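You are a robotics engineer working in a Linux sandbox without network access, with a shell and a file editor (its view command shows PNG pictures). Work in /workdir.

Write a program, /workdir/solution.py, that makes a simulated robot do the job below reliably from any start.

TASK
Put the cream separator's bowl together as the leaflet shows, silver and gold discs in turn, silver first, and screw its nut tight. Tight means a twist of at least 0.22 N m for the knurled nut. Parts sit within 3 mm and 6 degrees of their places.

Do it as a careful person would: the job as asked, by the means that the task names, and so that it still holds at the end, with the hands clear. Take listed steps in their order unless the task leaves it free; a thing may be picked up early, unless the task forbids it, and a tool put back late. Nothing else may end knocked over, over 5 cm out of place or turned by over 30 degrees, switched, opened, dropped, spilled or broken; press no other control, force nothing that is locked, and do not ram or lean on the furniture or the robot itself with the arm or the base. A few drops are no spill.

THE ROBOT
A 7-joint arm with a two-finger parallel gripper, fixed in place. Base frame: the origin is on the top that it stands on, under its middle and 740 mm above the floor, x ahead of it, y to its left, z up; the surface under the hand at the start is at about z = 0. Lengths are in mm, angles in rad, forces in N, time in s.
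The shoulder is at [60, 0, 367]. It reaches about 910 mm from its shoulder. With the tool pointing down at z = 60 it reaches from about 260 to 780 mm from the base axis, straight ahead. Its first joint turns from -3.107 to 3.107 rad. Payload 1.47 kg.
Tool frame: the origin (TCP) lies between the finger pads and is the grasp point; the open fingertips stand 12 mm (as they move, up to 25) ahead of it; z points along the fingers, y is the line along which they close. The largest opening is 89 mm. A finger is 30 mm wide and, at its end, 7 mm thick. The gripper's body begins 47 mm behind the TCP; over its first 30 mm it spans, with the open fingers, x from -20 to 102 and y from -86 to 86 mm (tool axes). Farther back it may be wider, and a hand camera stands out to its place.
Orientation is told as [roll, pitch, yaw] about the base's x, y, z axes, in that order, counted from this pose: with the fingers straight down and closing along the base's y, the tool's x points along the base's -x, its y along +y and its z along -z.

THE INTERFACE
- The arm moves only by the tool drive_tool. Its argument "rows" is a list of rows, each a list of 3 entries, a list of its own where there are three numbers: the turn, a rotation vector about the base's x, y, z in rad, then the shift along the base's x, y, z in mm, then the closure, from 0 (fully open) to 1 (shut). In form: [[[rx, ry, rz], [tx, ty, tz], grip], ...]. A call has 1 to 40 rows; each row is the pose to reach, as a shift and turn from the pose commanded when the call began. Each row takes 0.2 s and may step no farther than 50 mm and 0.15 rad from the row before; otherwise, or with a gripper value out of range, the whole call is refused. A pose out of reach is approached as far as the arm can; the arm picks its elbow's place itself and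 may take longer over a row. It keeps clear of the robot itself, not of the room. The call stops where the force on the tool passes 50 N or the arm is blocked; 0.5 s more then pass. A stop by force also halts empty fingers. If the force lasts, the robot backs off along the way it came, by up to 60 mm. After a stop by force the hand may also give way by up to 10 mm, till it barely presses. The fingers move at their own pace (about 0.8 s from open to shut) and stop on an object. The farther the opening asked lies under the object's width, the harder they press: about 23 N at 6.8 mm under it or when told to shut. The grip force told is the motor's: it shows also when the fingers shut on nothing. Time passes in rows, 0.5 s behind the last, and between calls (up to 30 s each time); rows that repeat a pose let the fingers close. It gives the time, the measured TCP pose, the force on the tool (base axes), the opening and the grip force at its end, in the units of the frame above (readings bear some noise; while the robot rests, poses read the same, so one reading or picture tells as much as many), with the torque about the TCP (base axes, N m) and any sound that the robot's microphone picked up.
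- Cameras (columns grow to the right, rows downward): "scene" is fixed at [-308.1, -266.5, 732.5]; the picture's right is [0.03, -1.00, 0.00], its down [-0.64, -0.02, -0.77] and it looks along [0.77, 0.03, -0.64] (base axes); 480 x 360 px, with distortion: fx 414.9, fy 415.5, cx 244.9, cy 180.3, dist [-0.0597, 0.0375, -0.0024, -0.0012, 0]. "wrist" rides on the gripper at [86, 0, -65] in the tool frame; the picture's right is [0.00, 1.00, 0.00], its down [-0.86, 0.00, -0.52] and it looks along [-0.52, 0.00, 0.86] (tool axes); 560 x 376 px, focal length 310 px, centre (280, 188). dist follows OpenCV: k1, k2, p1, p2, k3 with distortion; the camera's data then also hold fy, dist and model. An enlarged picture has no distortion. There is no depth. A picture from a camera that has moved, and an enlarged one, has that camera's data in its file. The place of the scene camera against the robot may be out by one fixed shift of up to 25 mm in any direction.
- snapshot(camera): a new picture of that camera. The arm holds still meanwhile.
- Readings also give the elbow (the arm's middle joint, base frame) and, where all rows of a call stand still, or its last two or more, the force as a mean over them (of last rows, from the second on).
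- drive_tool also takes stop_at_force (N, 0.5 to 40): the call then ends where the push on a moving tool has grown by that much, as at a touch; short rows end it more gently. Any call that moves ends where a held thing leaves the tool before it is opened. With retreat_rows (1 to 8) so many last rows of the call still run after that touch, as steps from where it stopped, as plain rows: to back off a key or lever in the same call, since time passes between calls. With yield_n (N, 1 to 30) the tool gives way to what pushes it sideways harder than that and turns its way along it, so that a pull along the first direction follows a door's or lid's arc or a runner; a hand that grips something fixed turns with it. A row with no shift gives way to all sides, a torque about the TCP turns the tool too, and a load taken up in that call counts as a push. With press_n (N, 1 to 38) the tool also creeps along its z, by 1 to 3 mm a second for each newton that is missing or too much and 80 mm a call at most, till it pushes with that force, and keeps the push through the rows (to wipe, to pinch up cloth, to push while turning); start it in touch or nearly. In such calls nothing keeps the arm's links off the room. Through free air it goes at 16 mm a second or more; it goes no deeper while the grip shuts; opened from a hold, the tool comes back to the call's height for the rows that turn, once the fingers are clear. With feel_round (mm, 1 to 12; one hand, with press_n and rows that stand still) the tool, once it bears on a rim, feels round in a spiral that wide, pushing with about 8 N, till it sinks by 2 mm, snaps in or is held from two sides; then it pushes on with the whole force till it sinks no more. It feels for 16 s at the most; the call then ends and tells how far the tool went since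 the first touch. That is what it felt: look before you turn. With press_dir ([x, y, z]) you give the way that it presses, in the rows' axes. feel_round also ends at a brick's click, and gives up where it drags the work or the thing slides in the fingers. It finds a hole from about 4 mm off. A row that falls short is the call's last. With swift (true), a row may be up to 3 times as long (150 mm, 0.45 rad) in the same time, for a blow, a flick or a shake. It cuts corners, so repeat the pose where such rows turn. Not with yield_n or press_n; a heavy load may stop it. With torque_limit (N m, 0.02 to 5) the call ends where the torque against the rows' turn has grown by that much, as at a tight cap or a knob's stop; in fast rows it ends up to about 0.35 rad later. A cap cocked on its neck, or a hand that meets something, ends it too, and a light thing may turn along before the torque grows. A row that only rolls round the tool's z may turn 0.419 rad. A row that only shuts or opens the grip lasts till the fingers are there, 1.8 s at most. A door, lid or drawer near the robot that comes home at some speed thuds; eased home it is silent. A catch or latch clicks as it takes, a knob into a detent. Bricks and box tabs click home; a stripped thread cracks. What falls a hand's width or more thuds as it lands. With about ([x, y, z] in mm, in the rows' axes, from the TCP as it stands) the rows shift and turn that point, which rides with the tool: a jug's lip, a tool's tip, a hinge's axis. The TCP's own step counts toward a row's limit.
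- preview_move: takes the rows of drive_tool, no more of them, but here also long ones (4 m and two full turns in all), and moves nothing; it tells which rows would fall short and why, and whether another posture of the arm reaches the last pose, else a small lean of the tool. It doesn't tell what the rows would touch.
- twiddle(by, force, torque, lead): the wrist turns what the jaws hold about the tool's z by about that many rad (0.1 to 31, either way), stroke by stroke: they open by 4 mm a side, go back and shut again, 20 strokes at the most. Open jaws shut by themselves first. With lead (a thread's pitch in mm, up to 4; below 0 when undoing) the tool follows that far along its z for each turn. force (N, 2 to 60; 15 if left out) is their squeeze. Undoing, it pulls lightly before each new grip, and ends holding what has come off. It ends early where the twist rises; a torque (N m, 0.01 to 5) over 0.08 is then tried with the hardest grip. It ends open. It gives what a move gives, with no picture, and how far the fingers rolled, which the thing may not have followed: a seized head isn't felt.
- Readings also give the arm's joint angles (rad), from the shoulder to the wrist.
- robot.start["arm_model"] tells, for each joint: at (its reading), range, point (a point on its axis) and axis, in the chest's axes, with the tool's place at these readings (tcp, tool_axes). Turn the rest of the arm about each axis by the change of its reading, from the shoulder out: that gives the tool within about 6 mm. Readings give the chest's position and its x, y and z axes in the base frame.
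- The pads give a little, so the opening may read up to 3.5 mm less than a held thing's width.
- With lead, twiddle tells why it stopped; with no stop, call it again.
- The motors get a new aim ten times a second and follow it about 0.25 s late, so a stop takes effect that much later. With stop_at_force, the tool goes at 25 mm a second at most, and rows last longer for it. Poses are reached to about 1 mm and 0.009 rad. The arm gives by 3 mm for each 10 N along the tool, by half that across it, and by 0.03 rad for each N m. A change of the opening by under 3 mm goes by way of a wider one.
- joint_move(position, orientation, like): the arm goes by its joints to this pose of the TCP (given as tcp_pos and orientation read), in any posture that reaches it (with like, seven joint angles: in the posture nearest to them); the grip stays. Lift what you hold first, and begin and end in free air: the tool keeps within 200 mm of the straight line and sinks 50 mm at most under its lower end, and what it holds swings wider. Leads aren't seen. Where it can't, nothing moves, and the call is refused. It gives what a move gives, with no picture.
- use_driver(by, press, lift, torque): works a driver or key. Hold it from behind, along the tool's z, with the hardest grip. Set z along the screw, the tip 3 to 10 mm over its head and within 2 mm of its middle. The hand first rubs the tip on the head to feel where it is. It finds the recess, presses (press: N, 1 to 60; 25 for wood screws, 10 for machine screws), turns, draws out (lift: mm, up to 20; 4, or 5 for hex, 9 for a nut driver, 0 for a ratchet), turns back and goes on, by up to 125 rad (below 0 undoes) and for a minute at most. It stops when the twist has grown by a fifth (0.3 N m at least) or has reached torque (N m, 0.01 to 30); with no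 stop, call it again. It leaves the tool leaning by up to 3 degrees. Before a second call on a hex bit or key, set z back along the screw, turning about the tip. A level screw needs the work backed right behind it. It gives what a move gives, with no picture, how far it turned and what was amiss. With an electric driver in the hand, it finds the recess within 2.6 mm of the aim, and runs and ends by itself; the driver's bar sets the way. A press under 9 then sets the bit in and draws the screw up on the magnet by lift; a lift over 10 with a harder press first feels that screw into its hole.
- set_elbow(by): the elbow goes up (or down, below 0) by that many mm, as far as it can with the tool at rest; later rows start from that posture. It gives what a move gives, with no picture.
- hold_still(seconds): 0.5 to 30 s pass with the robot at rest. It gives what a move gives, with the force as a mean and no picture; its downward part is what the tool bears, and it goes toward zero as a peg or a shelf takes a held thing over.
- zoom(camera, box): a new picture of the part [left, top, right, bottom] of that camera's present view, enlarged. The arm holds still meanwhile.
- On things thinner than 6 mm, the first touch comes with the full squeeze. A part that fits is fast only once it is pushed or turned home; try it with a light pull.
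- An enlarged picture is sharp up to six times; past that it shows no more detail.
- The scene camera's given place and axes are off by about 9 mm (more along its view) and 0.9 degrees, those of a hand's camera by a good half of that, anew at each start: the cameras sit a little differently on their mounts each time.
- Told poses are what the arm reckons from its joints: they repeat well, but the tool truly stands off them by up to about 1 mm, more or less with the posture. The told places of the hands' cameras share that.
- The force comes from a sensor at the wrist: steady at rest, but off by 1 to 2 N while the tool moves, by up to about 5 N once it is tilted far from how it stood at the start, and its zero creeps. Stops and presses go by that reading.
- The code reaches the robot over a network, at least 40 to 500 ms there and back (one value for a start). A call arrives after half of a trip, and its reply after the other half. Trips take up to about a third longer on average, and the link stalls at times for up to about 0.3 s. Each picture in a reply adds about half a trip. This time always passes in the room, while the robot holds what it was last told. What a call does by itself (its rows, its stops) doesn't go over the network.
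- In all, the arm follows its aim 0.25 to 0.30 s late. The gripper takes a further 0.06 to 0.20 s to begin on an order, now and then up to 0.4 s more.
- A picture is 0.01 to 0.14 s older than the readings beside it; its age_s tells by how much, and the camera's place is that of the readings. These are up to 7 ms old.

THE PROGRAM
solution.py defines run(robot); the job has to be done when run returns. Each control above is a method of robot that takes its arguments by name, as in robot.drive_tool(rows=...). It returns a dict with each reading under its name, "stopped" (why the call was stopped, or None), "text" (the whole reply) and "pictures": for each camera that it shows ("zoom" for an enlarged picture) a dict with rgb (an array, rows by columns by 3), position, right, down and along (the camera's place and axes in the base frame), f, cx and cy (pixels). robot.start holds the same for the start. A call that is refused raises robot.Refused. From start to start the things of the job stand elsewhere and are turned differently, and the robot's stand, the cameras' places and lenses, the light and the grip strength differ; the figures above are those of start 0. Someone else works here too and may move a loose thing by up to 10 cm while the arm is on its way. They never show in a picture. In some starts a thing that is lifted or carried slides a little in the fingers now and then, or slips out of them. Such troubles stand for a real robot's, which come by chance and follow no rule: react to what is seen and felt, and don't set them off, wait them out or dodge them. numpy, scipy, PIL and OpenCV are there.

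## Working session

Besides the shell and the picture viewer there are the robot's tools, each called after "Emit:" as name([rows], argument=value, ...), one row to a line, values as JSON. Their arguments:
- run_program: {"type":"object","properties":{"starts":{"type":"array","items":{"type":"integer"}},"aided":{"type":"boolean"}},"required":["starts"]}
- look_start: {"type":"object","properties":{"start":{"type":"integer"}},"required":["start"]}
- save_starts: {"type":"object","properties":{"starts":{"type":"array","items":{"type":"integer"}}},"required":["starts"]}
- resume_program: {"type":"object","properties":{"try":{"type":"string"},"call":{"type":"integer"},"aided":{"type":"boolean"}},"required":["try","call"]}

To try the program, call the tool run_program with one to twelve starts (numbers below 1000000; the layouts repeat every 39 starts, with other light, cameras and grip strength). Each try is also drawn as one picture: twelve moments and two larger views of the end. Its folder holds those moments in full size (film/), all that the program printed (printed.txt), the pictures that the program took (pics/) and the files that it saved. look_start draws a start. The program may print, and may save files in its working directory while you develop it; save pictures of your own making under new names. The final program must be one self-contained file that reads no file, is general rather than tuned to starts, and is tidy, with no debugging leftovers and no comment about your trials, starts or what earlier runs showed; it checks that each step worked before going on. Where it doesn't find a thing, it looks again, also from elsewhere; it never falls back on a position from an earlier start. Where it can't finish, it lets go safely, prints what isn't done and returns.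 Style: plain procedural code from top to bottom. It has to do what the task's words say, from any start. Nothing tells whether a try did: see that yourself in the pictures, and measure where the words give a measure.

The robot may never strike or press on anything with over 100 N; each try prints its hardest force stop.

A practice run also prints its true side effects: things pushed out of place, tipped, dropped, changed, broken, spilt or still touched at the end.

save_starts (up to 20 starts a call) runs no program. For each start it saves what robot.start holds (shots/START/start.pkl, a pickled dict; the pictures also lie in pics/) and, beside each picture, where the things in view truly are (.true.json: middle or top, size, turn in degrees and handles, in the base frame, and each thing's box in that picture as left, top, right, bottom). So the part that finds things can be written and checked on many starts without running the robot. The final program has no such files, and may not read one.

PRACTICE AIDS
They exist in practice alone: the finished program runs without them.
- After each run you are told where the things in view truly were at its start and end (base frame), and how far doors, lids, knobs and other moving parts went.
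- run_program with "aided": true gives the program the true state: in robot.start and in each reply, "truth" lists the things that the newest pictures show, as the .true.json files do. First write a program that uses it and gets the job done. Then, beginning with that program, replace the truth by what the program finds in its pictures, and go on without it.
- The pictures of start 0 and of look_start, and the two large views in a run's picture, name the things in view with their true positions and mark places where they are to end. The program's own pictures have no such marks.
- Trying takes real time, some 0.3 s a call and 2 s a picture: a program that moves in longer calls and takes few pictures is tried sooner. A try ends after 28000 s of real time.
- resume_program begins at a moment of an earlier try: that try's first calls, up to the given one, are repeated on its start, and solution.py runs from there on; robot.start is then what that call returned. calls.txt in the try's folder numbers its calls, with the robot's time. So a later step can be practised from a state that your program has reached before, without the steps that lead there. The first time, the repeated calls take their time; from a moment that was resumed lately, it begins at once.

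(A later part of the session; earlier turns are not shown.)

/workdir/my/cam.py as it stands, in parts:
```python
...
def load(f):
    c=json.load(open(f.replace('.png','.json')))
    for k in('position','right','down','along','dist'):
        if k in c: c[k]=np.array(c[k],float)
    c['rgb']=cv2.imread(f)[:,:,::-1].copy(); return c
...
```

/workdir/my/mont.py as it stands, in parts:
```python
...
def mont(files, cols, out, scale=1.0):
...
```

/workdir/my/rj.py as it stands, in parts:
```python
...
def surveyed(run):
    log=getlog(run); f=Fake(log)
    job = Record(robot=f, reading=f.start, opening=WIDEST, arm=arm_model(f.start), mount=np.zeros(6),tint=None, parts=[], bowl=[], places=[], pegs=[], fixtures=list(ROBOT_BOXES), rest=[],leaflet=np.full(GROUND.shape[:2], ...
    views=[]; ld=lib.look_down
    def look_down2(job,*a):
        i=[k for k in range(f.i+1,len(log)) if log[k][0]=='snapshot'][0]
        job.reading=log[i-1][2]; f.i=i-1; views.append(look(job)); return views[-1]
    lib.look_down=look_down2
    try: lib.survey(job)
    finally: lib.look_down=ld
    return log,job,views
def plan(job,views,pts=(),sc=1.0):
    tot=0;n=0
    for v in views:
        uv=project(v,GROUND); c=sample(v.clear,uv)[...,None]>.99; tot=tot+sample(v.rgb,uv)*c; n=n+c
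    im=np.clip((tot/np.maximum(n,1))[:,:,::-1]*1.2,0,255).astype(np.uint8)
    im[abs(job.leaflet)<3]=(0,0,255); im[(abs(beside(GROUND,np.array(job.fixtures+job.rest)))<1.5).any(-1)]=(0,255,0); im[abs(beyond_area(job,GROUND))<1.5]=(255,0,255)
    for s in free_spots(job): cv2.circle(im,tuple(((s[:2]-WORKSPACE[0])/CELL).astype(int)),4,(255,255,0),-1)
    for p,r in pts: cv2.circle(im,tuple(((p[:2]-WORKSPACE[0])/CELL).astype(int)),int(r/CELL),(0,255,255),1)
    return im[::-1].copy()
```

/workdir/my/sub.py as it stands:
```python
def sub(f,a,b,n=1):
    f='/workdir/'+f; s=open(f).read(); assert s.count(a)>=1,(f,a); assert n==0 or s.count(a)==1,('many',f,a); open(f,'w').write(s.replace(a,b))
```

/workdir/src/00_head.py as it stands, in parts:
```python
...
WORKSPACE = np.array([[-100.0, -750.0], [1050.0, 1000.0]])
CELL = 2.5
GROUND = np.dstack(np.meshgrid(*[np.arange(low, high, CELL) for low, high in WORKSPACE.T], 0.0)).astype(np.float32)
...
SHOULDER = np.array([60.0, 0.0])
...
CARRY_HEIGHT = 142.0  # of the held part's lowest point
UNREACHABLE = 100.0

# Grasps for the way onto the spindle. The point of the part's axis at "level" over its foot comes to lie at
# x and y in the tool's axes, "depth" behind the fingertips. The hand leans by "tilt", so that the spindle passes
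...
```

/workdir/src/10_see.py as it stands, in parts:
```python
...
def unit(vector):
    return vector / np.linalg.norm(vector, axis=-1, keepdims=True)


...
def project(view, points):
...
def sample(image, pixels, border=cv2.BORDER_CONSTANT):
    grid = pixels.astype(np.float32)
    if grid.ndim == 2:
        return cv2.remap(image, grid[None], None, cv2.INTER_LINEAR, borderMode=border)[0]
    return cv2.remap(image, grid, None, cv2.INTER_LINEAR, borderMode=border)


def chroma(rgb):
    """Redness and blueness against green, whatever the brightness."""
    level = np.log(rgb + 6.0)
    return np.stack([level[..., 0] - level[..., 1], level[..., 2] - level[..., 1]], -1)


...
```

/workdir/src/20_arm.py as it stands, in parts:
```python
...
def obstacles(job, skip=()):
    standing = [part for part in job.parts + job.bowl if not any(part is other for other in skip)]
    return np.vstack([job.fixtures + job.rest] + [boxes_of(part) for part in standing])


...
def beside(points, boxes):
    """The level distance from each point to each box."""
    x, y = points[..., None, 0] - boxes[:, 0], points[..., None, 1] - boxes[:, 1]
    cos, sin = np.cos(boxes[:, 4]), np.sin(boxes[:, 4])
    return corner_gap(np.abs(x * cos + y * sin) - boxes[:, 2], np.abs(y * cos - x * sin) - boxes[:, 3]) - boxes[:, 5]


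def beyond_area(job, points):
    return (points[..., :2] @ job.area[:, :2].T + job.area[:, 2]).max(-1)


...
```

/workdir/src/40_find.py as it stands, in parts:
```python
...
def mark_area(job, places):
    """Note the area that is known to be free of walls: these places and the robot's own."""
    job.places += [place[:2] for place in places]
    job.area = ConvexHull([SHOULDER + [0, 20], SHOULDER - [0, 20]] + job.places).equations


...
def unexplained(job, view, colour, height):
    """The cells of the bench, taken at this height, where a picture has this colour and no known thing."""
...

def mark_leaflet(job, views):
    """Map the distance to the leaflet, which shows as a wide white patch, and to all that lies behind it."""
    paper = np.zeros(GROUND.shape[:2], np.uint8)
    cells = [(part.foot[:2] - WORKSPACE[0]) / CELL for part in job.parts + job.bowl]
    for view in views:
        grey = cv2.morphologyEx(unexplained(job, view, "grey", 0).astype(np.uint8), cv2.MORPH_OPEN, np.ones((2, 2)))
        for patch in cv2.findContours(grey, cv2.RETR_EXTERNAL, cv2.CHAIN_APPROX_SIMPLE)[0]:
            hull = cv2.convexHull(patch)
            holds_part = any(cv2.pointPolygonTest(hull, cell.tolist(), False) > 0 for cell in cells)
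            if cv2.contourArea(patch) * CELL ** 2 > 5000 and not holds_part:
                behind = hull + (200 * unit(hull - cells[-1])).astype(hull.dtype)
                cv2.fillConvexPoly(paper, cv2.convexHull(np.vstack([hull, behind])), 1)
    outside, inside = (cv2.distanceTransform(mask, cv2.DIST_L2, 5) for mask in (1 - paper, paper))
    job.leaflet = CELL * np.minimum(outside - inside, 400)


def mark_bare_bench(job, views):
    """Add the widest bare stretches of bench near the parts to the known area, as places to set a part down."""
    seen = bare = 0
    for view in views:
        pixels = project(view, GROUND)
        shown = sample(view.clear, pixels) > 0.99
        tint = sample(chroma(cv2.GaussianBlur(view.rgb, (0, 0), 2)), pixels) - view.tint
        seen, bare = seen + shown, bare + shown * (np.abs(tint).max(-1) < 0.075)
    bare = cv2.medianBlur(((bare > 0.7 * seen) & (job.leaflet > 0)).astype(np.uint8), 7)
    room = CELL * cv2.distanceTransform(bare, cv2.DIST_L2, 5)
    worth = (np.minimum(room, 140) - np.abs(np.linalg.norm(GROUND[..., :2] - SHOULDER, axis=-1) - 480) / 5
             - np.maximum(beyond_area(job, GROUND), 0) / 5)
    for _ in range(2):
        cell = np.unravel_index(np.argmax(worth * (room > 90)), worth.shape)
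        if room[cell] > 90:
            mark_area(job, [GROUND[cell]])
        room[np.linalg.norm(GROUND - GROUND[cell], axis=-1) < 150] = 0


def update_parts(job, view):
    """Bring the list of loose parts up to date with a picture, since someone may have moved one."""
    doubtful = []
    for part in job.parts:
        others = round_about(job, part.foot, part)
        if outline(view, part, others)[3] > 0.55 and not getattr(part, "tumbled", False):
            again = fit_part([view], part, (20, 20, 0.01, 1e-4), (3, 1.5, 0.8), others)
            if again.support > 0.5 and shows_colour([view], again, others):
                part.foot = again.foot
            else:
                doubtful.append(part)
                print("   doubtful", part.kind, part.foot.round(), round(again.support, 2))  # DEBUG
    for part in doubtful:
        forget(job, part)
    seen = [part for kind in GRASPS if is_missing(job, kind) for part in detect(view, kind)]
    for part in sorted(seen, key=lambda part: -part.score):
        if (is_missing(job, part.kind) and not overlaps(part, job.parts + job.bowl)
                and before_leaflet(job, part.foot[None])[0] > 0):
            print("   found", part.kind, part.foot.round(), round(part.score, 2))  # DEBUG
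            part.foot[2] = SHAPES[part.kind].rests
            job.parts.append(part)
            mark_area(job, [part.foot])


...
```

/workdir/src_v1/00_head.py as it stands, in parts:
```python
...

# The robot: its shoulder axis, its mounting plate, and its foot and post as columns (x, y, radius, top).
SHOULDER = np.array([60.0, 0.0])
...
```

View /workdir/my/m1.png

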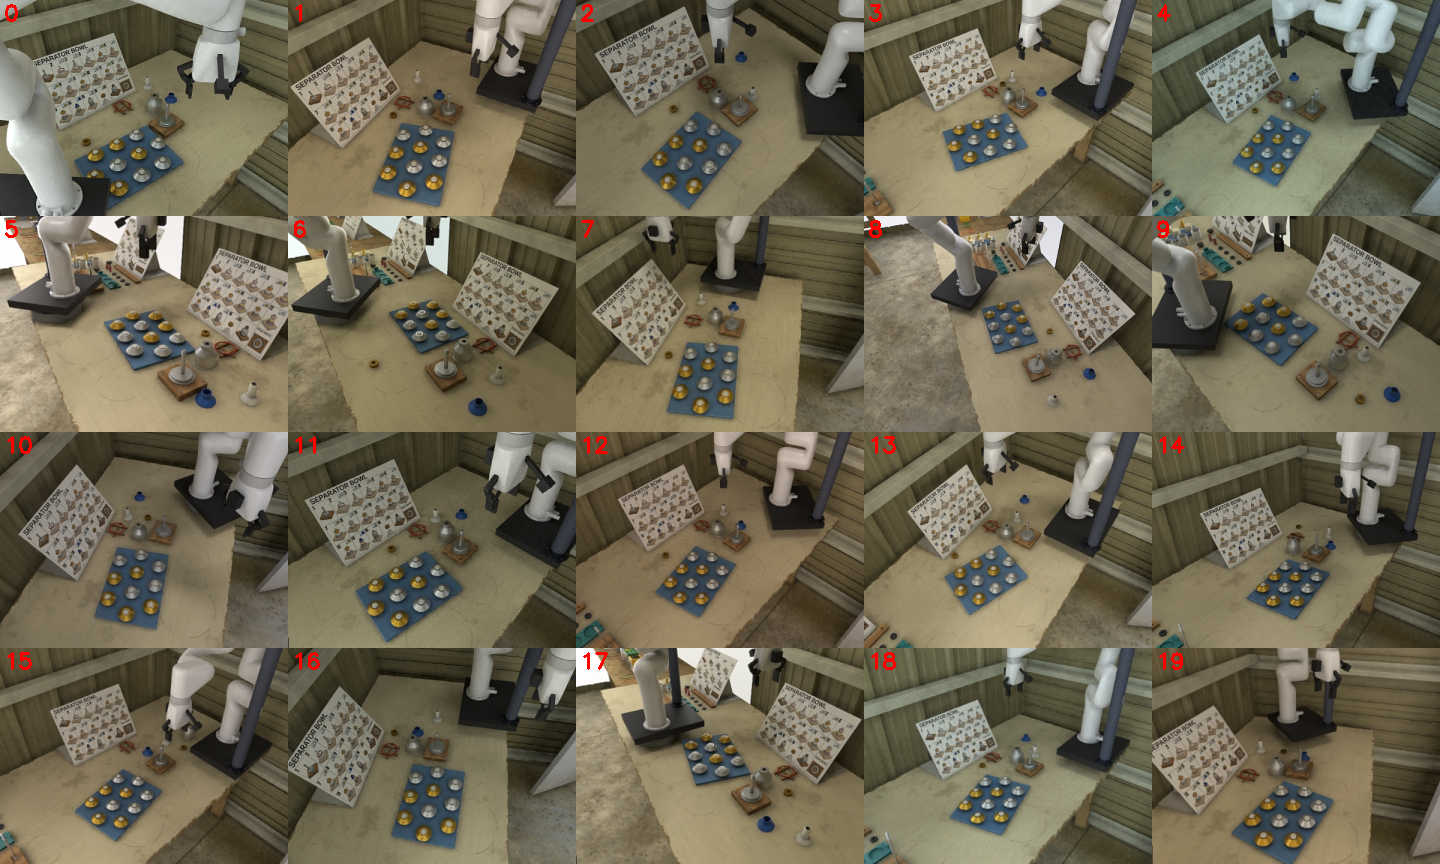

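View /workdir/my/m2.png

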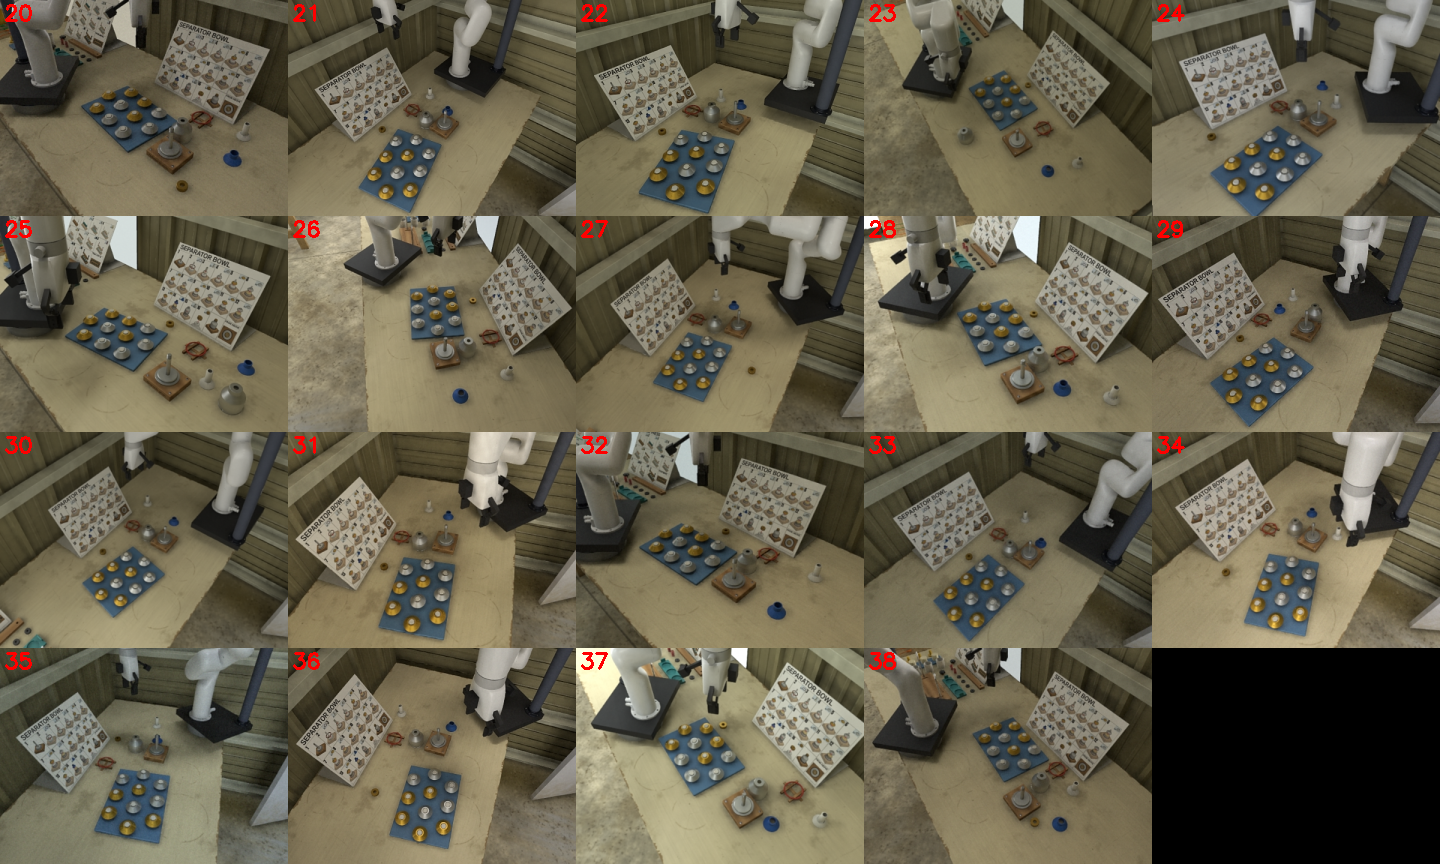

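```bash
cd /workdir/my && python3 -c "
import json
t=json.load(open('../shots/12/pics/000_scene.true.json'))
print(type(t)); 
for x in (t if isinstance(t,list) else t.values()): print(str(x)[:200])
" | head -30; cat replay.py lib.py rep.py mont.py | head -80; ls ../runs/016_start12 ../runs/016_start12/pics
```

```text
<class 'dict'>
0.0
[{'name': 'silver disc', 'centre': [559.0, 495.0, 32.0], 'size': [60.0, 60.0, 16.0], 'yaw': -123.0, 'tilt': 0, 'foot_top_z': [24.0, 41.0], 'box': [182, 242, 203, 260]}, {'name': 'gold disc', 'centre':
"""Replay a logged try offline (open loop) with hooks on fit_part."""
import lib
from rep import *
G=lib.__dict__
class End(Exception): pass
class Fake:
    def __init__(s,log): s.log,s.i,s.start=log,0,log[0][2]
    class Refused(Exception): pass
    def __getattr__(s,name):
        def call(**k):
            s.i+=1
            if s.i>=len(s.log) or s.log[s.i][0]!=name: raise End(f'{s.i} {name}')
            r=s.log[s.i][2]
            if isinstance(r,str): raise s.Refused(r)
            return r
        return call
def crop(v,parts,centre,mm,size=420,gamma=.8):
    c=project(v,centre); sc=size/(mm*v.f[0]/((centre-v.position)@v.axes[2])); h=size/2/sc
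    A=np.float32([[sc,0,-(c[0]-h)*sc],[0,sc,-(c[1]-h)*sc]])
    im=cv2.warpAffine(v.rgb[:,:,::-1]*(.7+.3*v.clear[...,None]),A,(size,size),flags=cv2.INTER_CUBIC)
    im=((im.clip(0,255)/255)**gamma*255).astype(np.uint8)
    for p,others,circles in parts:
        pts=outline(v,p,others,circles)[0]
        if len(pts):
          for u in project(v,p.foot+pts@frame_of(p.axis).T): cv2.circle(im,tuple((A@np.r_[u,1]*16).round().astype(int)),16,(0,0,255),-1,cv2.LINE_AA,4)
    return im
def replay(run,quiet=True):
    log=getlog(run); f=Fake(log); fits=[]; orig=G['fit_part']
    def hook(view,guess,freedom=(50,50,.01,1e-4),reaches=(4,2.5,1.2,.8),others=(),circles=None):
        p=orig(view,guess,freedom,reaches,others,circles)
        fits.append(Record(i=f.i,view=view,guess=Record(**vars(guess)),part=Record(**vars(p)),others=list(others),circles=circles,caller=sys._getframe(1).f_code.co_name)); return p
    G['fit_part']=hook
    if quiet: G['print']=lambda *a,**k:None
    try: G['run'](f)
    except (End,G['Trouble']) as e: print('end',repr(e))
    G['fit_part']=orig
    return log,fits
import glob,sys
sys.path.insert(0,'/workdir/my')
for f in sorted(glob.glob('/workdir/src/[0-9]*.py')): exec(compile(open(f).read(),f,'exec'))
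NAMES={'sealing ring':'ring','bowl hood':'hood','knurled nut':'nut'}
def drawp(view,parts,sc=2,gamma=0.75,circles=None):
    im=cv2.resize(view.rgb[:,:,::-1],None,fx=sc,fy=sc,interpolation=cv2.INTER_CUBIC)
    im=np.clip((np.clip(im,0,255)/255.)**gamma*255,0,255).astype(np.uint8)
    for p in parts:
        pts=outline(view,p,circles=circles)[0]
        if not len(pts): continue
        uv=project(view,p.foot+pts@frame_of(p.axis).T)
        for u,v in uv: cv2.circle(im,(int(((u+.5)*sc-.5)*16),int(((v+.5)*sc-.5)*16)),14,(0,0,255),-1,cv2.LINE_AA,4)
        cv2.putText(im,f"{p.kind[:4]} {getattr(p,'support',0):.2f}",tuple((uv.mean(0)*sc).astype(int)),0,.45,(0,255,0),1)
    return im
from lib import *
import pickle
np.set_printoptions(precision=2,suppress=True,linewidth=200)
def getlog(run):
    log=pickle.load(open(f'/workdir/runs/{run}/log.pkl','rb'))
    for n,k,r in log:
        if isinstance(r,dict):
            for p in (r.get('pictures') or {}).values(): p['rgb']=cv2.imdecode(p['rgb'],-1)
    return log
def views_of(log,mount=np.zeros(6)):
    out={}; job=Record(mount=mount,tint=None)
    for i,(n,k,r) in enumerate(log):
        if isinstance(r,dict) and 'tcp_pos' in r: job.reading=r
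        if n in('snapshot','zoom') and k['camera']=='wrist':
            job.robot=Record(snapshot=lambda camera:{'pictures':{'wrist':list(r['pictures'].values())[0]}}); v=look(job); v.reading=job.reading; out[i]=v
            if job.tint is None: job.tint=v.tint
    return out
import sys, cv2, numpy as np
def mont(files, cols, out, scale=1.0):
    ims=[cv2.imread(f) if isinstance(f,str) else f for f in files]
    ims=[cv2.resize(i,None,fx=scale,fy=scale,interpolation=cv2.INTER_AREA if scale<1 else cv2.INTER_CUBIC) for i in ims]
    h=max(i.shape[0] for i in ims); w=max(i.shape[1] for i in ims)
    rows=(len(ims)+cols-1)//cols
    M=np.zeros((rows*h,cols*w,3),np.uint8)
    for k,i in enumerate(ims):
        M[(k//cols)*h:(k//cols)*h+i.shape[0],(k%cols)*w:(k%cols)*w+i.shape[1]]=i
    cv2.imwrite(out,M)
if __name__=='__main__':
    mont(sys.argv[4:],int(sys.argv[2]),sys.argv[1],float(sys.argv[3]))
../runs/016_start12:
calls.txt
film
film.png
pics
printed.txt
scene.png
solution.py

../runs/016_start12/pics:
101_scene.json
101_scene.png
102_wrist.json
102_wrist.png
```

```bash
cd /workdir/my && cat sub.py && python3 - <<'E'
from sub import sub
sub('src/40_find.py','''    paper = np.zeros(GROUND.shape[:2], np.uint8)
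    cells = [(part.foot[:2] - WORKSPACE[0]) / CELL for part in job.parts + job.bowl]
    for view in views:
        grey = cv2.morphologyEx(unexplained(job, view, "grey", 0).astype(np.uint8), cv2.MORPH_OPEN, np.ones((2, 2)))
        for patch in cv2.findContours(grey, cv2.RETR_EXTERNAL, cv2.CHAIN_APPROX_SIMPLE)[0]:
            hull = cv2.convexHull(patch)
            holds_part = any(cv2.pointPolygonTest(hull, cell.tolist(), False) > 0 for cell in cells)
            if cv2.contourArea(patch) * CELL ** 2 > 5000 and not holds_part:
                behind = hull + (200 * unit(hull - cells[-1])).astype(hull.dtype)
                cv2.fillConvexPoly(paper, cv2.convexHull(np.vstack([hull, behind])), 1)
    outside, inside = (cv2.distanceTransform(mask, cv2.DIST_L2, 5) for mask in (1 - paper, paper))
    job.leaflet = CELL * np.minimum(outside - inside, 400)
''','''    paper, rims = np.zeros(GROUND.shape[:2], np.uint8), []
    cells = [(part.foot[:2] - WORKSPACE[0]) / CELL for part in job.parts + job.bowl]
    for view in views:
        grey = cv2.morphologyEx(unexplained(job, view, "grey", 0).astype(np.uint8), cv2.MORPH_OPEN, np.ones((2, 2)))
        for patch in cv2.findContours(grey, cv2.RETR_EXTERNAL, cv2.CHAIN_APPROX_NONE)[0]:
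            hull = cv2.convexHull(patch)
            holds_part = any(cv2.pointPolygonTest(hull, cell.tolist(), False) > 0 for cell in cells)
            if cv2.contourArea(patch) * CELL ** 2 > 5000 and not holds_part:
                behind = hull + (200 * unit(hull - cells[-1])).astype(hull.dtype)
                cv2.fillConvexPoly(paper, cv2.convexHull(np.vstack([hull, behind])), 1)
                rims += list(WORKSPACE[0] + CELL * patch[:, 0])
    outside, inside = (cv2.distanceTransform(mask, cv2.DIST_L2, 5) for mask in (1 - paper, paper))
    job.leaflet = CELL * np.minimum(outside - inside, 400)
    if rims:
        mark_wall(job, np.array(rims))


def mark_wall(job, rims):
    """Note the wall as an obstacle. It runs behind the leaflet, along the straight edge that faces the parts."""
    toward = rims.mean(0) - np.mean([part.foot[:2] for part in job.parts + job.bowl], axis=0)
    yaws = np.arctan2(toward[1], toward[0]) + np.radians(np.arange(-70, 70))
    normals = np.c_[np.cos(yaws), np.sin(yaws)]
    fronts = np.percentile(rims @ normals.T, 5, axis=0)
    best = (np.abs(rims @ normals.T - fronts) < 5).sum(0).argmax()
    job.fixtures.append([*(fronts[best] + WALL_GAP + 500) * normals[best], 500, 2000, yaws[best], 0, 2000])
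''')
sub('src/00_head.py','''UNREACHABLE = 100.0
''','''UNREACHABLE = 100.0
WALL_GAP = 95.0  # from the leaflet's lower edge to the beam on the wall
''')
E
cat > t6.py <<'E'
from rj import *
import sys
ims=[]
for run in sys.argv[1:]:
    try: log,job,views=surveyed(run)
    except Exception as e: print(run,repr(e)); continue
    w=[f for f in job.fixtures if f[3]==2000]
    if not w: print(run,'no wall'); continue
    w=w[0]; n=np.array([np.cos(w[4]),np.sin(w[4])]); off=np.dot(w[:2],n)-595
    t=np.array([n[1],-n[0]]); ring=[p for p in job.parts if p.kind=='ring'][0].foot[:2]
    f=lambda p:(round(float((p[:2]-ring)@t)),round(float(off-p[:2]@n)))
    print(run,'shoulder',f(SHOULDER),'ring',f(ring),'min',min(f(p.foot)[1] for p in job.parts),'maxalong',max(f(p.foot)[0] for p in job.parts),'tcp0',f(np.array(log[0][2]['tcp_pos'])),'bare',[f(p) for p in job.places[-2:]])
    im=plan(job,views); ims.append(im[150:650,:400])
mont(ims,5,'m1.png',.8)
E
python3 t6.py 014_start10 014_start15 014_start24 014_start34 014_start36 014_start4 014_start6 014_start8 015_start12 015_start13 015_start14 015_start16 015_start17 013_start1 013_start9
```

```text
def sub(f,a,b,n=1):
    f='/workdir/'+f; s=open(f).read(); assert s.count(a)>=1,(f,a); assert n==0 or s.count(a)==1,('many',f,a); open(f,'w').write(s.replace(a,b))
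014_start10 shoulder (387, -350) ring (0, -588) min -643 maxalong 252 tcp0 (21, -92) bare [(-34, -126), (107, -183)]
014_start15 shoulder (382, 444) ring (0, 65) min 65 maxalong 334 tcp0 (-27, 423) bare [(-81, 570), (45, 486)]
014_start24 shoulder (-211, 262) ring (0, -129) min -456 maxalong 34 tcp0 (-227, -151) bare [(198, 123), (-389, -10)]
014_start34 shoulder (387, -344) ring (0, -605) min -605 maxalong 233 tcp0 (-82, -172) bare [(82, -189), (-64, -145)]
014_start36 shoulder (-219, -796) ring (0, -319) min -609 maxalong 466 tcp0 (220, -666) bare [(-219, -488), (-338, -335)]
014_start4 shoulder (198, -151) ring (0, -565) min -614 maxalong 194 tcp0 (43, -523) bare [(353, -604), (-280, -176)]
014_start6 shoulder (662, -372) ring (0, -352) min -645 maxalong 407 tcp0 (283, -234) bare [(234, -697), (469, -495)]
014_start8 shoulder (349, 182) ring (0, -405) min -571 maxalong 323 tcp0 (56, 20) bare [(399, -366), (8, -123)]
015_start12 shoulder (389, 320) ring (0, 69) min 69 maxalong 170 tcp0 (29, 199) bare [(12, 488), (297, -51)]
015_start13 shoulder (275, 449) ring (0, 76) min 36 maxalong 282 tcp0 (-34, 164) bare [(-192, 558), (311, -51)]
015_start14 shoulder (-343, 240) ring (0, 5) min -510 maxalong 49 tcp0 (-381, -210) bare [(-392, -84), (72, 288)]
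015_start16 shoulder (376, 451) ring (0, 63) min 55 maxalong 247 tcp0 (-18, 624) bare [(-87, 577), (51, 518)]
015_start17 shoulder (-316, -102) ring (0, -653) min -653 maxalong 323 tcp0 (-146, -563) bare [(159, -281), (346, -352)]
013_start1 shoulder (377, 456) ring (0, 70) min 29 maxalong 198 tcp0 (-11, 420) bare [(-96, 533), (49, 489)]
013_start9 shoulder (432, 75) ring (0, -321) min -588 maxalong 306 tcp0 (123, -52) bare [(412, -404), (429, -254)]
```

View /workdir/my/m1.png

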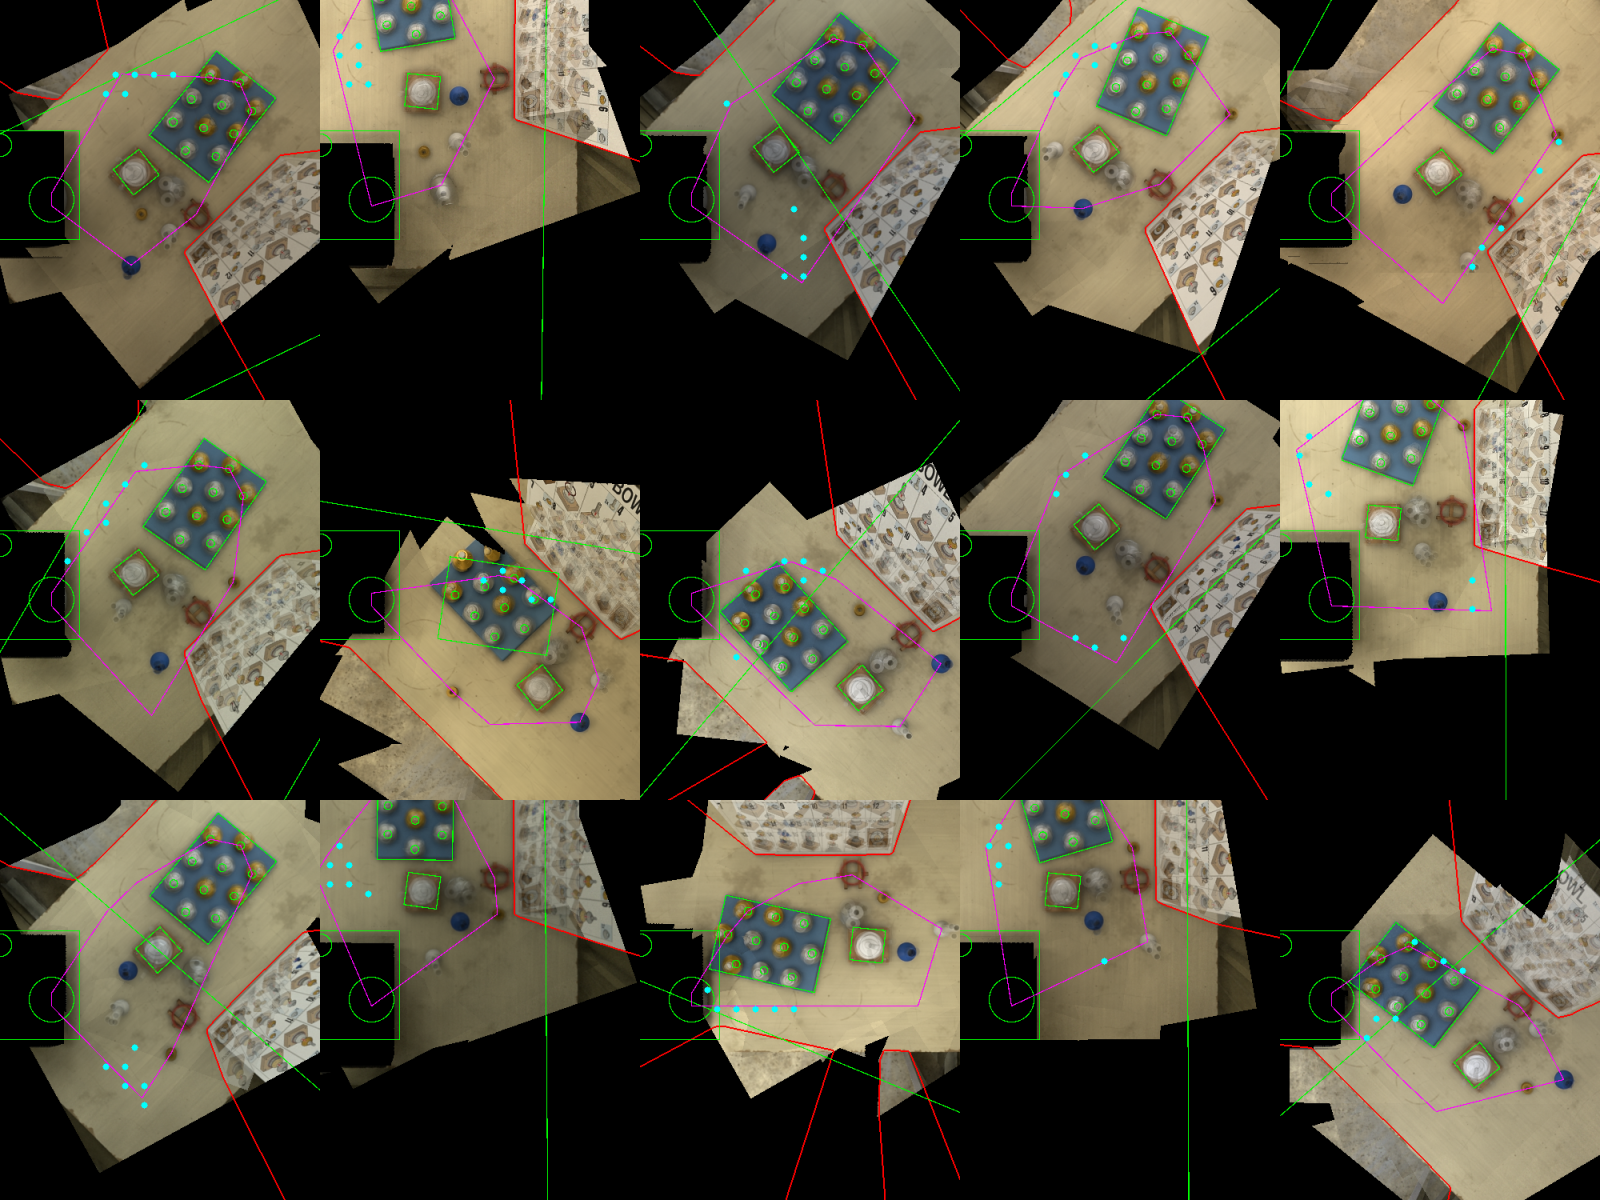

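```bash
cd /workdir/my && cat > t7.py <<'E'
from rj import *
import sys
for run in sys.argv[1:]:
    try: log,job,views=surveyed(run)
    except Exception as e: print(run,repr(e)); continue
    ring=[p for p in job.parts if p.kind=='ring'][0].foot[:2]
    cells = [(part.foot[:2] - WORKSPACE[0]) / CELL for part in job.parts + job.bowl]
    out=[]
    for view in views:
        raw=unexplained(job, view, "grey", 0).astype(np.uint8)
        grey = cv2.morphologyEx(raw, cv2.MORPH_OPEN, np.ones((2, 2)))
        lev=sample(view.soft,project(view,GROUND))[...,2]
        for patch in cv2.findContours(grey, cv2.RETR_EXTERNAL, cv2.CHAIN_APPROX_NONE)[0]:
            hull = cv2.convexHull(patch)
            if cv2.contourArea(patch) * CELL ** 2 > 5000 and not any(cv2.pointPolygonTest(hull, cell.tolist(), False) > 0 for cell in cells):
                m=cv2.drawContours(np.zeros_like(grey),[patch],0,1,-1)>0
                d=np.linalg.norm(WORKSPACE[0]+CELL*patch[:,0]-ring,axis=1).min()
                hp=(lev-cv2.GaussianBlur(lev,(0,0),4))[cv2.erode(m.astype(np.uint8),np.ones((7,7)))>0]
                out.append(('L' if d<300 else 'F')+f"{np.ptp(np.percentile(lev[m],[8,92])):.2f}/{hp.std():.2f}/{raw[m].mean():.2f}")
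    print(run,len(job.parts),len(views),' '.join(sorted(out)))
E
python3 t7.py 014_start10 014_start15 014_start24 014_start34 014_start36 014_start4 014_start6 014_start8 015_start12 015_start13 015_start14 015_start16 015_start17 013_start1 013_start9; head -3 ../runs/014_start6/out.txt
```

```text
014_start10 15 5 F0.41/0.24/0.95 L0.46/0.19/0.89 L0.56/0.18/0.89 L0.59/0.20/0.90 L0.61/0.23/0.89
014_start15 15 9 L0.68/0.26/0.89 L0.71/0.38/0.91 L0.76/0.26/0.84 L0.76/0.28/0.86 L1.05/0.32/0.81
014_start24 15 6 F0.18/0.16/0.94 F0.22/0.18/0.98 F0.31/0.21/0.97 F0.32/0.30/0.93 L0.56/0.20/0.91 L0.57/0.19/0.87 L0.58/0.18/0.88
014_start34 15 6 F0.15/0.17/0.97 F0.17/0.20/0.97 L0.54/0.21/0.87 L0.58/0.21/0.83 L0.59/0.21/0.85
014_start36 15 10 F0.13/0.04/0.79 F0.17/0.22/0.85 F0.19/0.11/0.91 F0.21/0.11/0.95 F0.24/0.16/0.94 F0.25/0.19/0.97 F0.28/0.17/0.95 F0.30/0.27/0.96 L0.58/0.25/0.89 L0.62/0.21/0.87 L0.63/0.21/0.85 L0.63/0.33/0.89 L1.01/0.29/0.82
014_start4 15 7 F0.16/0.27/0.86 F0.19/0.23/0.96 F0.29/0.23/0.97 L0.56/0.21/0.89 L0.58/0.18/0.88 L0.66/0.24/0.88 L0.86/0.25/0.86
014_start6 13 12 F0.20/0.08/0.92 F0.21/0.09/0.96 F0.22/0.14/0.94 F0.24/0.09/0.94 F0.26/0.08/0.97 F0.28/0.08/0.97 F0.29/0.06/0.97 F0.33/0.08/0.97 F0.40/0.05/0.95 L0.68/0.27/0.91 L0.73/0.28/0.89 L0.76/0.26/0.90 L0.77/0.26/0.87 L0.97/0.27/0.85 L1.03/0.30/0.83 L1.08/0.36/0.84
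014_start8 15 6 F0.19/0.15/0.94 F0.27/0.10/0.97 L0.40/0.26/0.94 L0.70/0.24/0.90 L0.84/0.36/0.89 L0.97/0.29/0.85 L1.10/0.42/0.76
015_start12 15 5 L0.50/0.23/0.93 L0.59/0.19/0.89
015_start13 15 9 L0.68/0.25/0.88 L0.70/0.26/0.85 L0.71/0.36/0.87 L0.77/0.28/0.86 L0.79/0.34/0.84 L0.83/0.25/0.86 L0.93/0.33/0.88
015_start14 15 7 F0.12/0.17/0.95 F0.15/0.20/0.91 F0.23/0.16/0.97 F0.31/0.20/0.96 L0.48/0.20/0.97 L0.56/0.30/0.94 L0.59/0.20/0.89 L0.85/0.25/0.85
015_start16 15 9 L0.55/0.26/0.86 L0.56/0.21/0.88 L0.57/0.20/0.90 L0.66/0.31/0.83 L0.94/0.29/0.81
015_start17 15 6 F0.19/0.14/0.94 F0.26/0.10/0.96 L0.63/0.24/0.89 L0.64/0.28/0.89 L0.70/0.25/0.90 L0.78/0.23/0.85
013_start1 15 9 L0.61/0.24/0.90 L0.62/0.29/0.86 L0.63/0.24/0.89 L0.63/0.25/0.90 L1.01/0.29/0.84 L5.07/0.05/0.86
013_start9 15 8 F0.18/0.16/0.90 F0.19/0.13/0.94 F0.25/0.07/0.96 F0.28/0.12/0.91 F0.31/0.11/0.91 L0.69/0.18/0.90 L0.70/0.22/0.86 L0.74/0.25/0.86 L0.86/0.31/0.86 L0.88/0.24/0.84 L0.97/0.28/0.84
[22] mount [ 2.3  1.6  2.4 -1.9  6.8  2.2] base [ 585.6 -275.1   -0. ] 13 48.9
[25] pick ring at [716.7 -87.   12. ] cost 7.8 depth 0.0 grasp (2, -8, 6, 0.66) z [ 0.61  0.   -0.79]
[27]    close [-0.7  0.1  0. ] 0.74 shown 0.75
```

```bash
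cd /workdir/my && python3 - <<'E'
from sub import sub
s=open('/workdir/src/40_find.py').read()
a=s.index('def mark_leaflet'); b=s.index('def update_parts')
s=s[:a]+'''def mark_leaflet(job, views):
    """Map the distance to the leaflet, which shows as a wide pale patch, and to all that lies behind it.

    The floor beside the bench is mapped with it, but only the leaflet is rich in contrast.
    """
    paper, edges = np.zeros(GROUND.shape[:2], np.uint8), []
    cells = [(part.foot[:2] - WORKSPACE[0]) / CELL for part in job.parts + job.bowl]
    for view in views:
        grey = cv2.morphologyEx(unexplained(job, view, "grey", 0).astype(np.uint8), cv2.MORPH_OPEN, np.ones((2, 2)))
        for patch in cv2.findContours(grey, cv2.RETR_EXTERNAL, cv2.CHAIN_APPROX_NONE)[0]:
            hull = cv2.convexHull(patch)
            holds_part = any(cv2.pointPolygonTest(hull, cell.tolist(), False) > 0 for cell in cells)
            if cv2.contourArea(patch) * CELL ** 2 > 5000 and not holds_part:
                behind = hull + (200 * unit(hull - cells[-1])).astype(hull.dtype)
                cv2.fillConvexPoly(paper, cv2.convexHull(np.vstack([hull, behind])), 1)
                inside = cv2.fillPoly(np.zeros_like(paper), [patch], 1) > 0
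                if np.ptp(np.percentile(sample(view.soft, project(view, GROUND))[inside, 2], [8, 92])) > 0.45:
                    edges.append(front_edge(job, WORKSPACE[0] + CELL * patch[:, 0]))
    outside, inside = (cv2.distanceTransform(mask, cv2.DIST_L2, 5) for mask in (1 - paper, paper))
    job.leaflet = CELL * np.minimum(outside - inside, 400)
    edges = [edge for edge in edges if edge.clearance > 0]
    job.walls = [max(edges, key=lambda edge: edge.length).wall] if edges else []


def front_edge(job, rim):
    """The straight edge of a patch that faces the parts: its length, the wall behind it, and the room before that."""
    toward = rim.mean(0) - np.mean(job.places, axis=0)
    yaws = np.arctan2(toward[1], toward[0]) + np.radians(np.arange(-70, 70))
    normals = np.c_[np.cos(yaws), np.sin(yaws)]
    fronts = np.percentile(rim @ normals.T, 5, axis=0)
    lengths = (np.abs(rim @ normals.T - fronts) < 4).sum(0)
    best = lengths.argmax()
    wall = [*(fronts[best] + WALL_GAP + 500) * normals[best], 500, 2000, yaws[best], 0, 2000]
    return Record(length=lengths[best], wall=wall, clearance=beside(np.array([SHOULDER, *job.places]), np.array([wall])).min() - 30)


def mark_bare_bench(job, views):
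    """Add the widest bare stretches of bench, near the parts and far from the wall, to the known area."""
    seen = bare = 0
    for view in views:
        pixels = project(view, GROUND)
        shown = sample(view.clear, pixels) > 0.99
        tint = sample(chroma(cv2.GaussianBlur(view.rgb, (0, 0), 2)), pixels) - view.tint
        seen, bare = seen + shown, bare + shown * (np.abs(tint).max(-1) < 0.075)
    bare = cv2.medianBlur(((bare > 0.7 * seen) & (job.leaflet > 0)).astype(np.uint8), 7)
    room = CELL * cv2.distanceTransform(bare, cv2.DIST_L2, 5)
    if job.walls:
        room[beside(GROUND, np.array(job.walls))[..., 0] < 350] = 0
    worth = (np.minimum(room, 140) - np.abs(np.linalg.norm(GROUND[..., :2] - SHOULDER, axis=-1) - 480) / 5
             - np.maximum(beyond_area(job, GROUND), 0) / 5)
    for _ in range(2):
        cell = np.unravel_index(np.argmax(worth * (room > 90)), worth.shape)
        if room[cell] > 90:
            mark_area(job, [GROUND[cell]])
        room[np.linalg.norm(GROUND - GROUND[cell], axis=-1) < 150] = 0


'''+s[b:]
open('/workdir/src/40_find.py','w').write(s)
sub('src/20_arm.py','job.fixtures + job.rest]','job.fixtures + job.walls + job.rest]')
sub('src/50_job.py','fixtures=list(ROBOT_BOXES), rest=[],','fixtures=list(ROBOT_BOXES), walls=[], rest=[],')
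sub('my/rj.py','fixtures=list(ROBOT_BOXES), rest=[],','fixtures=list(ROBOT_BOXES), walls=[], rest=[],')
sub('my/rj.py','job.fixtures+job.rest','job.fixtures+job.walls+job.rest')
sub('my/t6.py',"w=[f for f in job.fixtures if f[3]==2000]","w=job.walls")
E
python3 t6.py 014_start10 014_start15 014_start24 014_start34 014_start36 014_start4 014_start6 014_start8 015_start12 015_start13 015_start14 015_start16 015_start17 013_start1 013_start9
```

```text
014_start10 shoulder (286, 411) ring (0, 58) min 58 maxalong 256 tcp0 (-146, 533) bare [(-187, 482), (-35, 475)]
014_start15 shoulder (385, 438) ring (0, 63) min 63 maxalong 336 tcp0 (-24, 421) bare [(-77, 568), (49, 483)]
014_start24 shoulder (342, 361) ring (0, 79) min 40 maxalong 274 tcp0 (-65, 297) bare [(41, 483), (-112, 517)]
014_start34 shoulder (360, 363) ring (0, 67) min 64 maxalong 223 tcp0 (-123, 490) bare [(41, 488), (-108, 519)]
014_start36 shoulder (346, 456) ring (0, 61) min 21 maxalong 178 tcp0 (-112, 457) bare [(48, 473), (294, 256)]
014_start4 shoulder (296, 411) ring (0, 60) min 35 maxalong 194 tcp0 (52, 90) bare [(-173, 507), (-5, 484)]
014_start6 shoulder (-523, 465) ring (0, 60) min 60 maxalong 206 tcp0 (-298, 131) bare [(14, 476), (-296, 452)]
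014_start8 shoulder (-555, 466) ring (0, 69) min 55 maxalong 185 tcp0 (-418, 161) bare [(-6, 470), (148, 457)]
015_start12 shoulder (389, 319) ring (0, 69) min 69 maxalong 170 tcp0 (30, 198) bare [(13, 487), (-133, 521)]
015_start13 shoulder (277, 446) ring (0, 75) min 37 maxalong 282 tcp0 (-33, 163) bare [(-190, 557), (-40, 489)]
015_start14 shoulder (262, 403) ring (0, 81) min 23 maxalong 125 tcp0 (-184, 477) bare [(-58, 478), (-203, 522)]
015_start16 shoulder (379, 446) ring (0, 61) min 52 maxalong 248 tcp0 (-14, 621) bare [(-84, 575), (54, 515)]
015_start17 shoulder (-505, 452) ring (0, 66) min 66 maxalong 278 tcp0 (-170, 93) bare [(2, 471), (202, 477)]
013_start1 shoulder (378, 456) ring (0, 71) min 29 maxalong 198 tcp0 (-10, 421) bare [(-94, 535), (51, 490)]
013_start9 shoulder (-427, 460) ring (0, 58) min 58 maxalong 263 tcp0 (-278, 161) bare [(52, 476), (-98, 481)]
```

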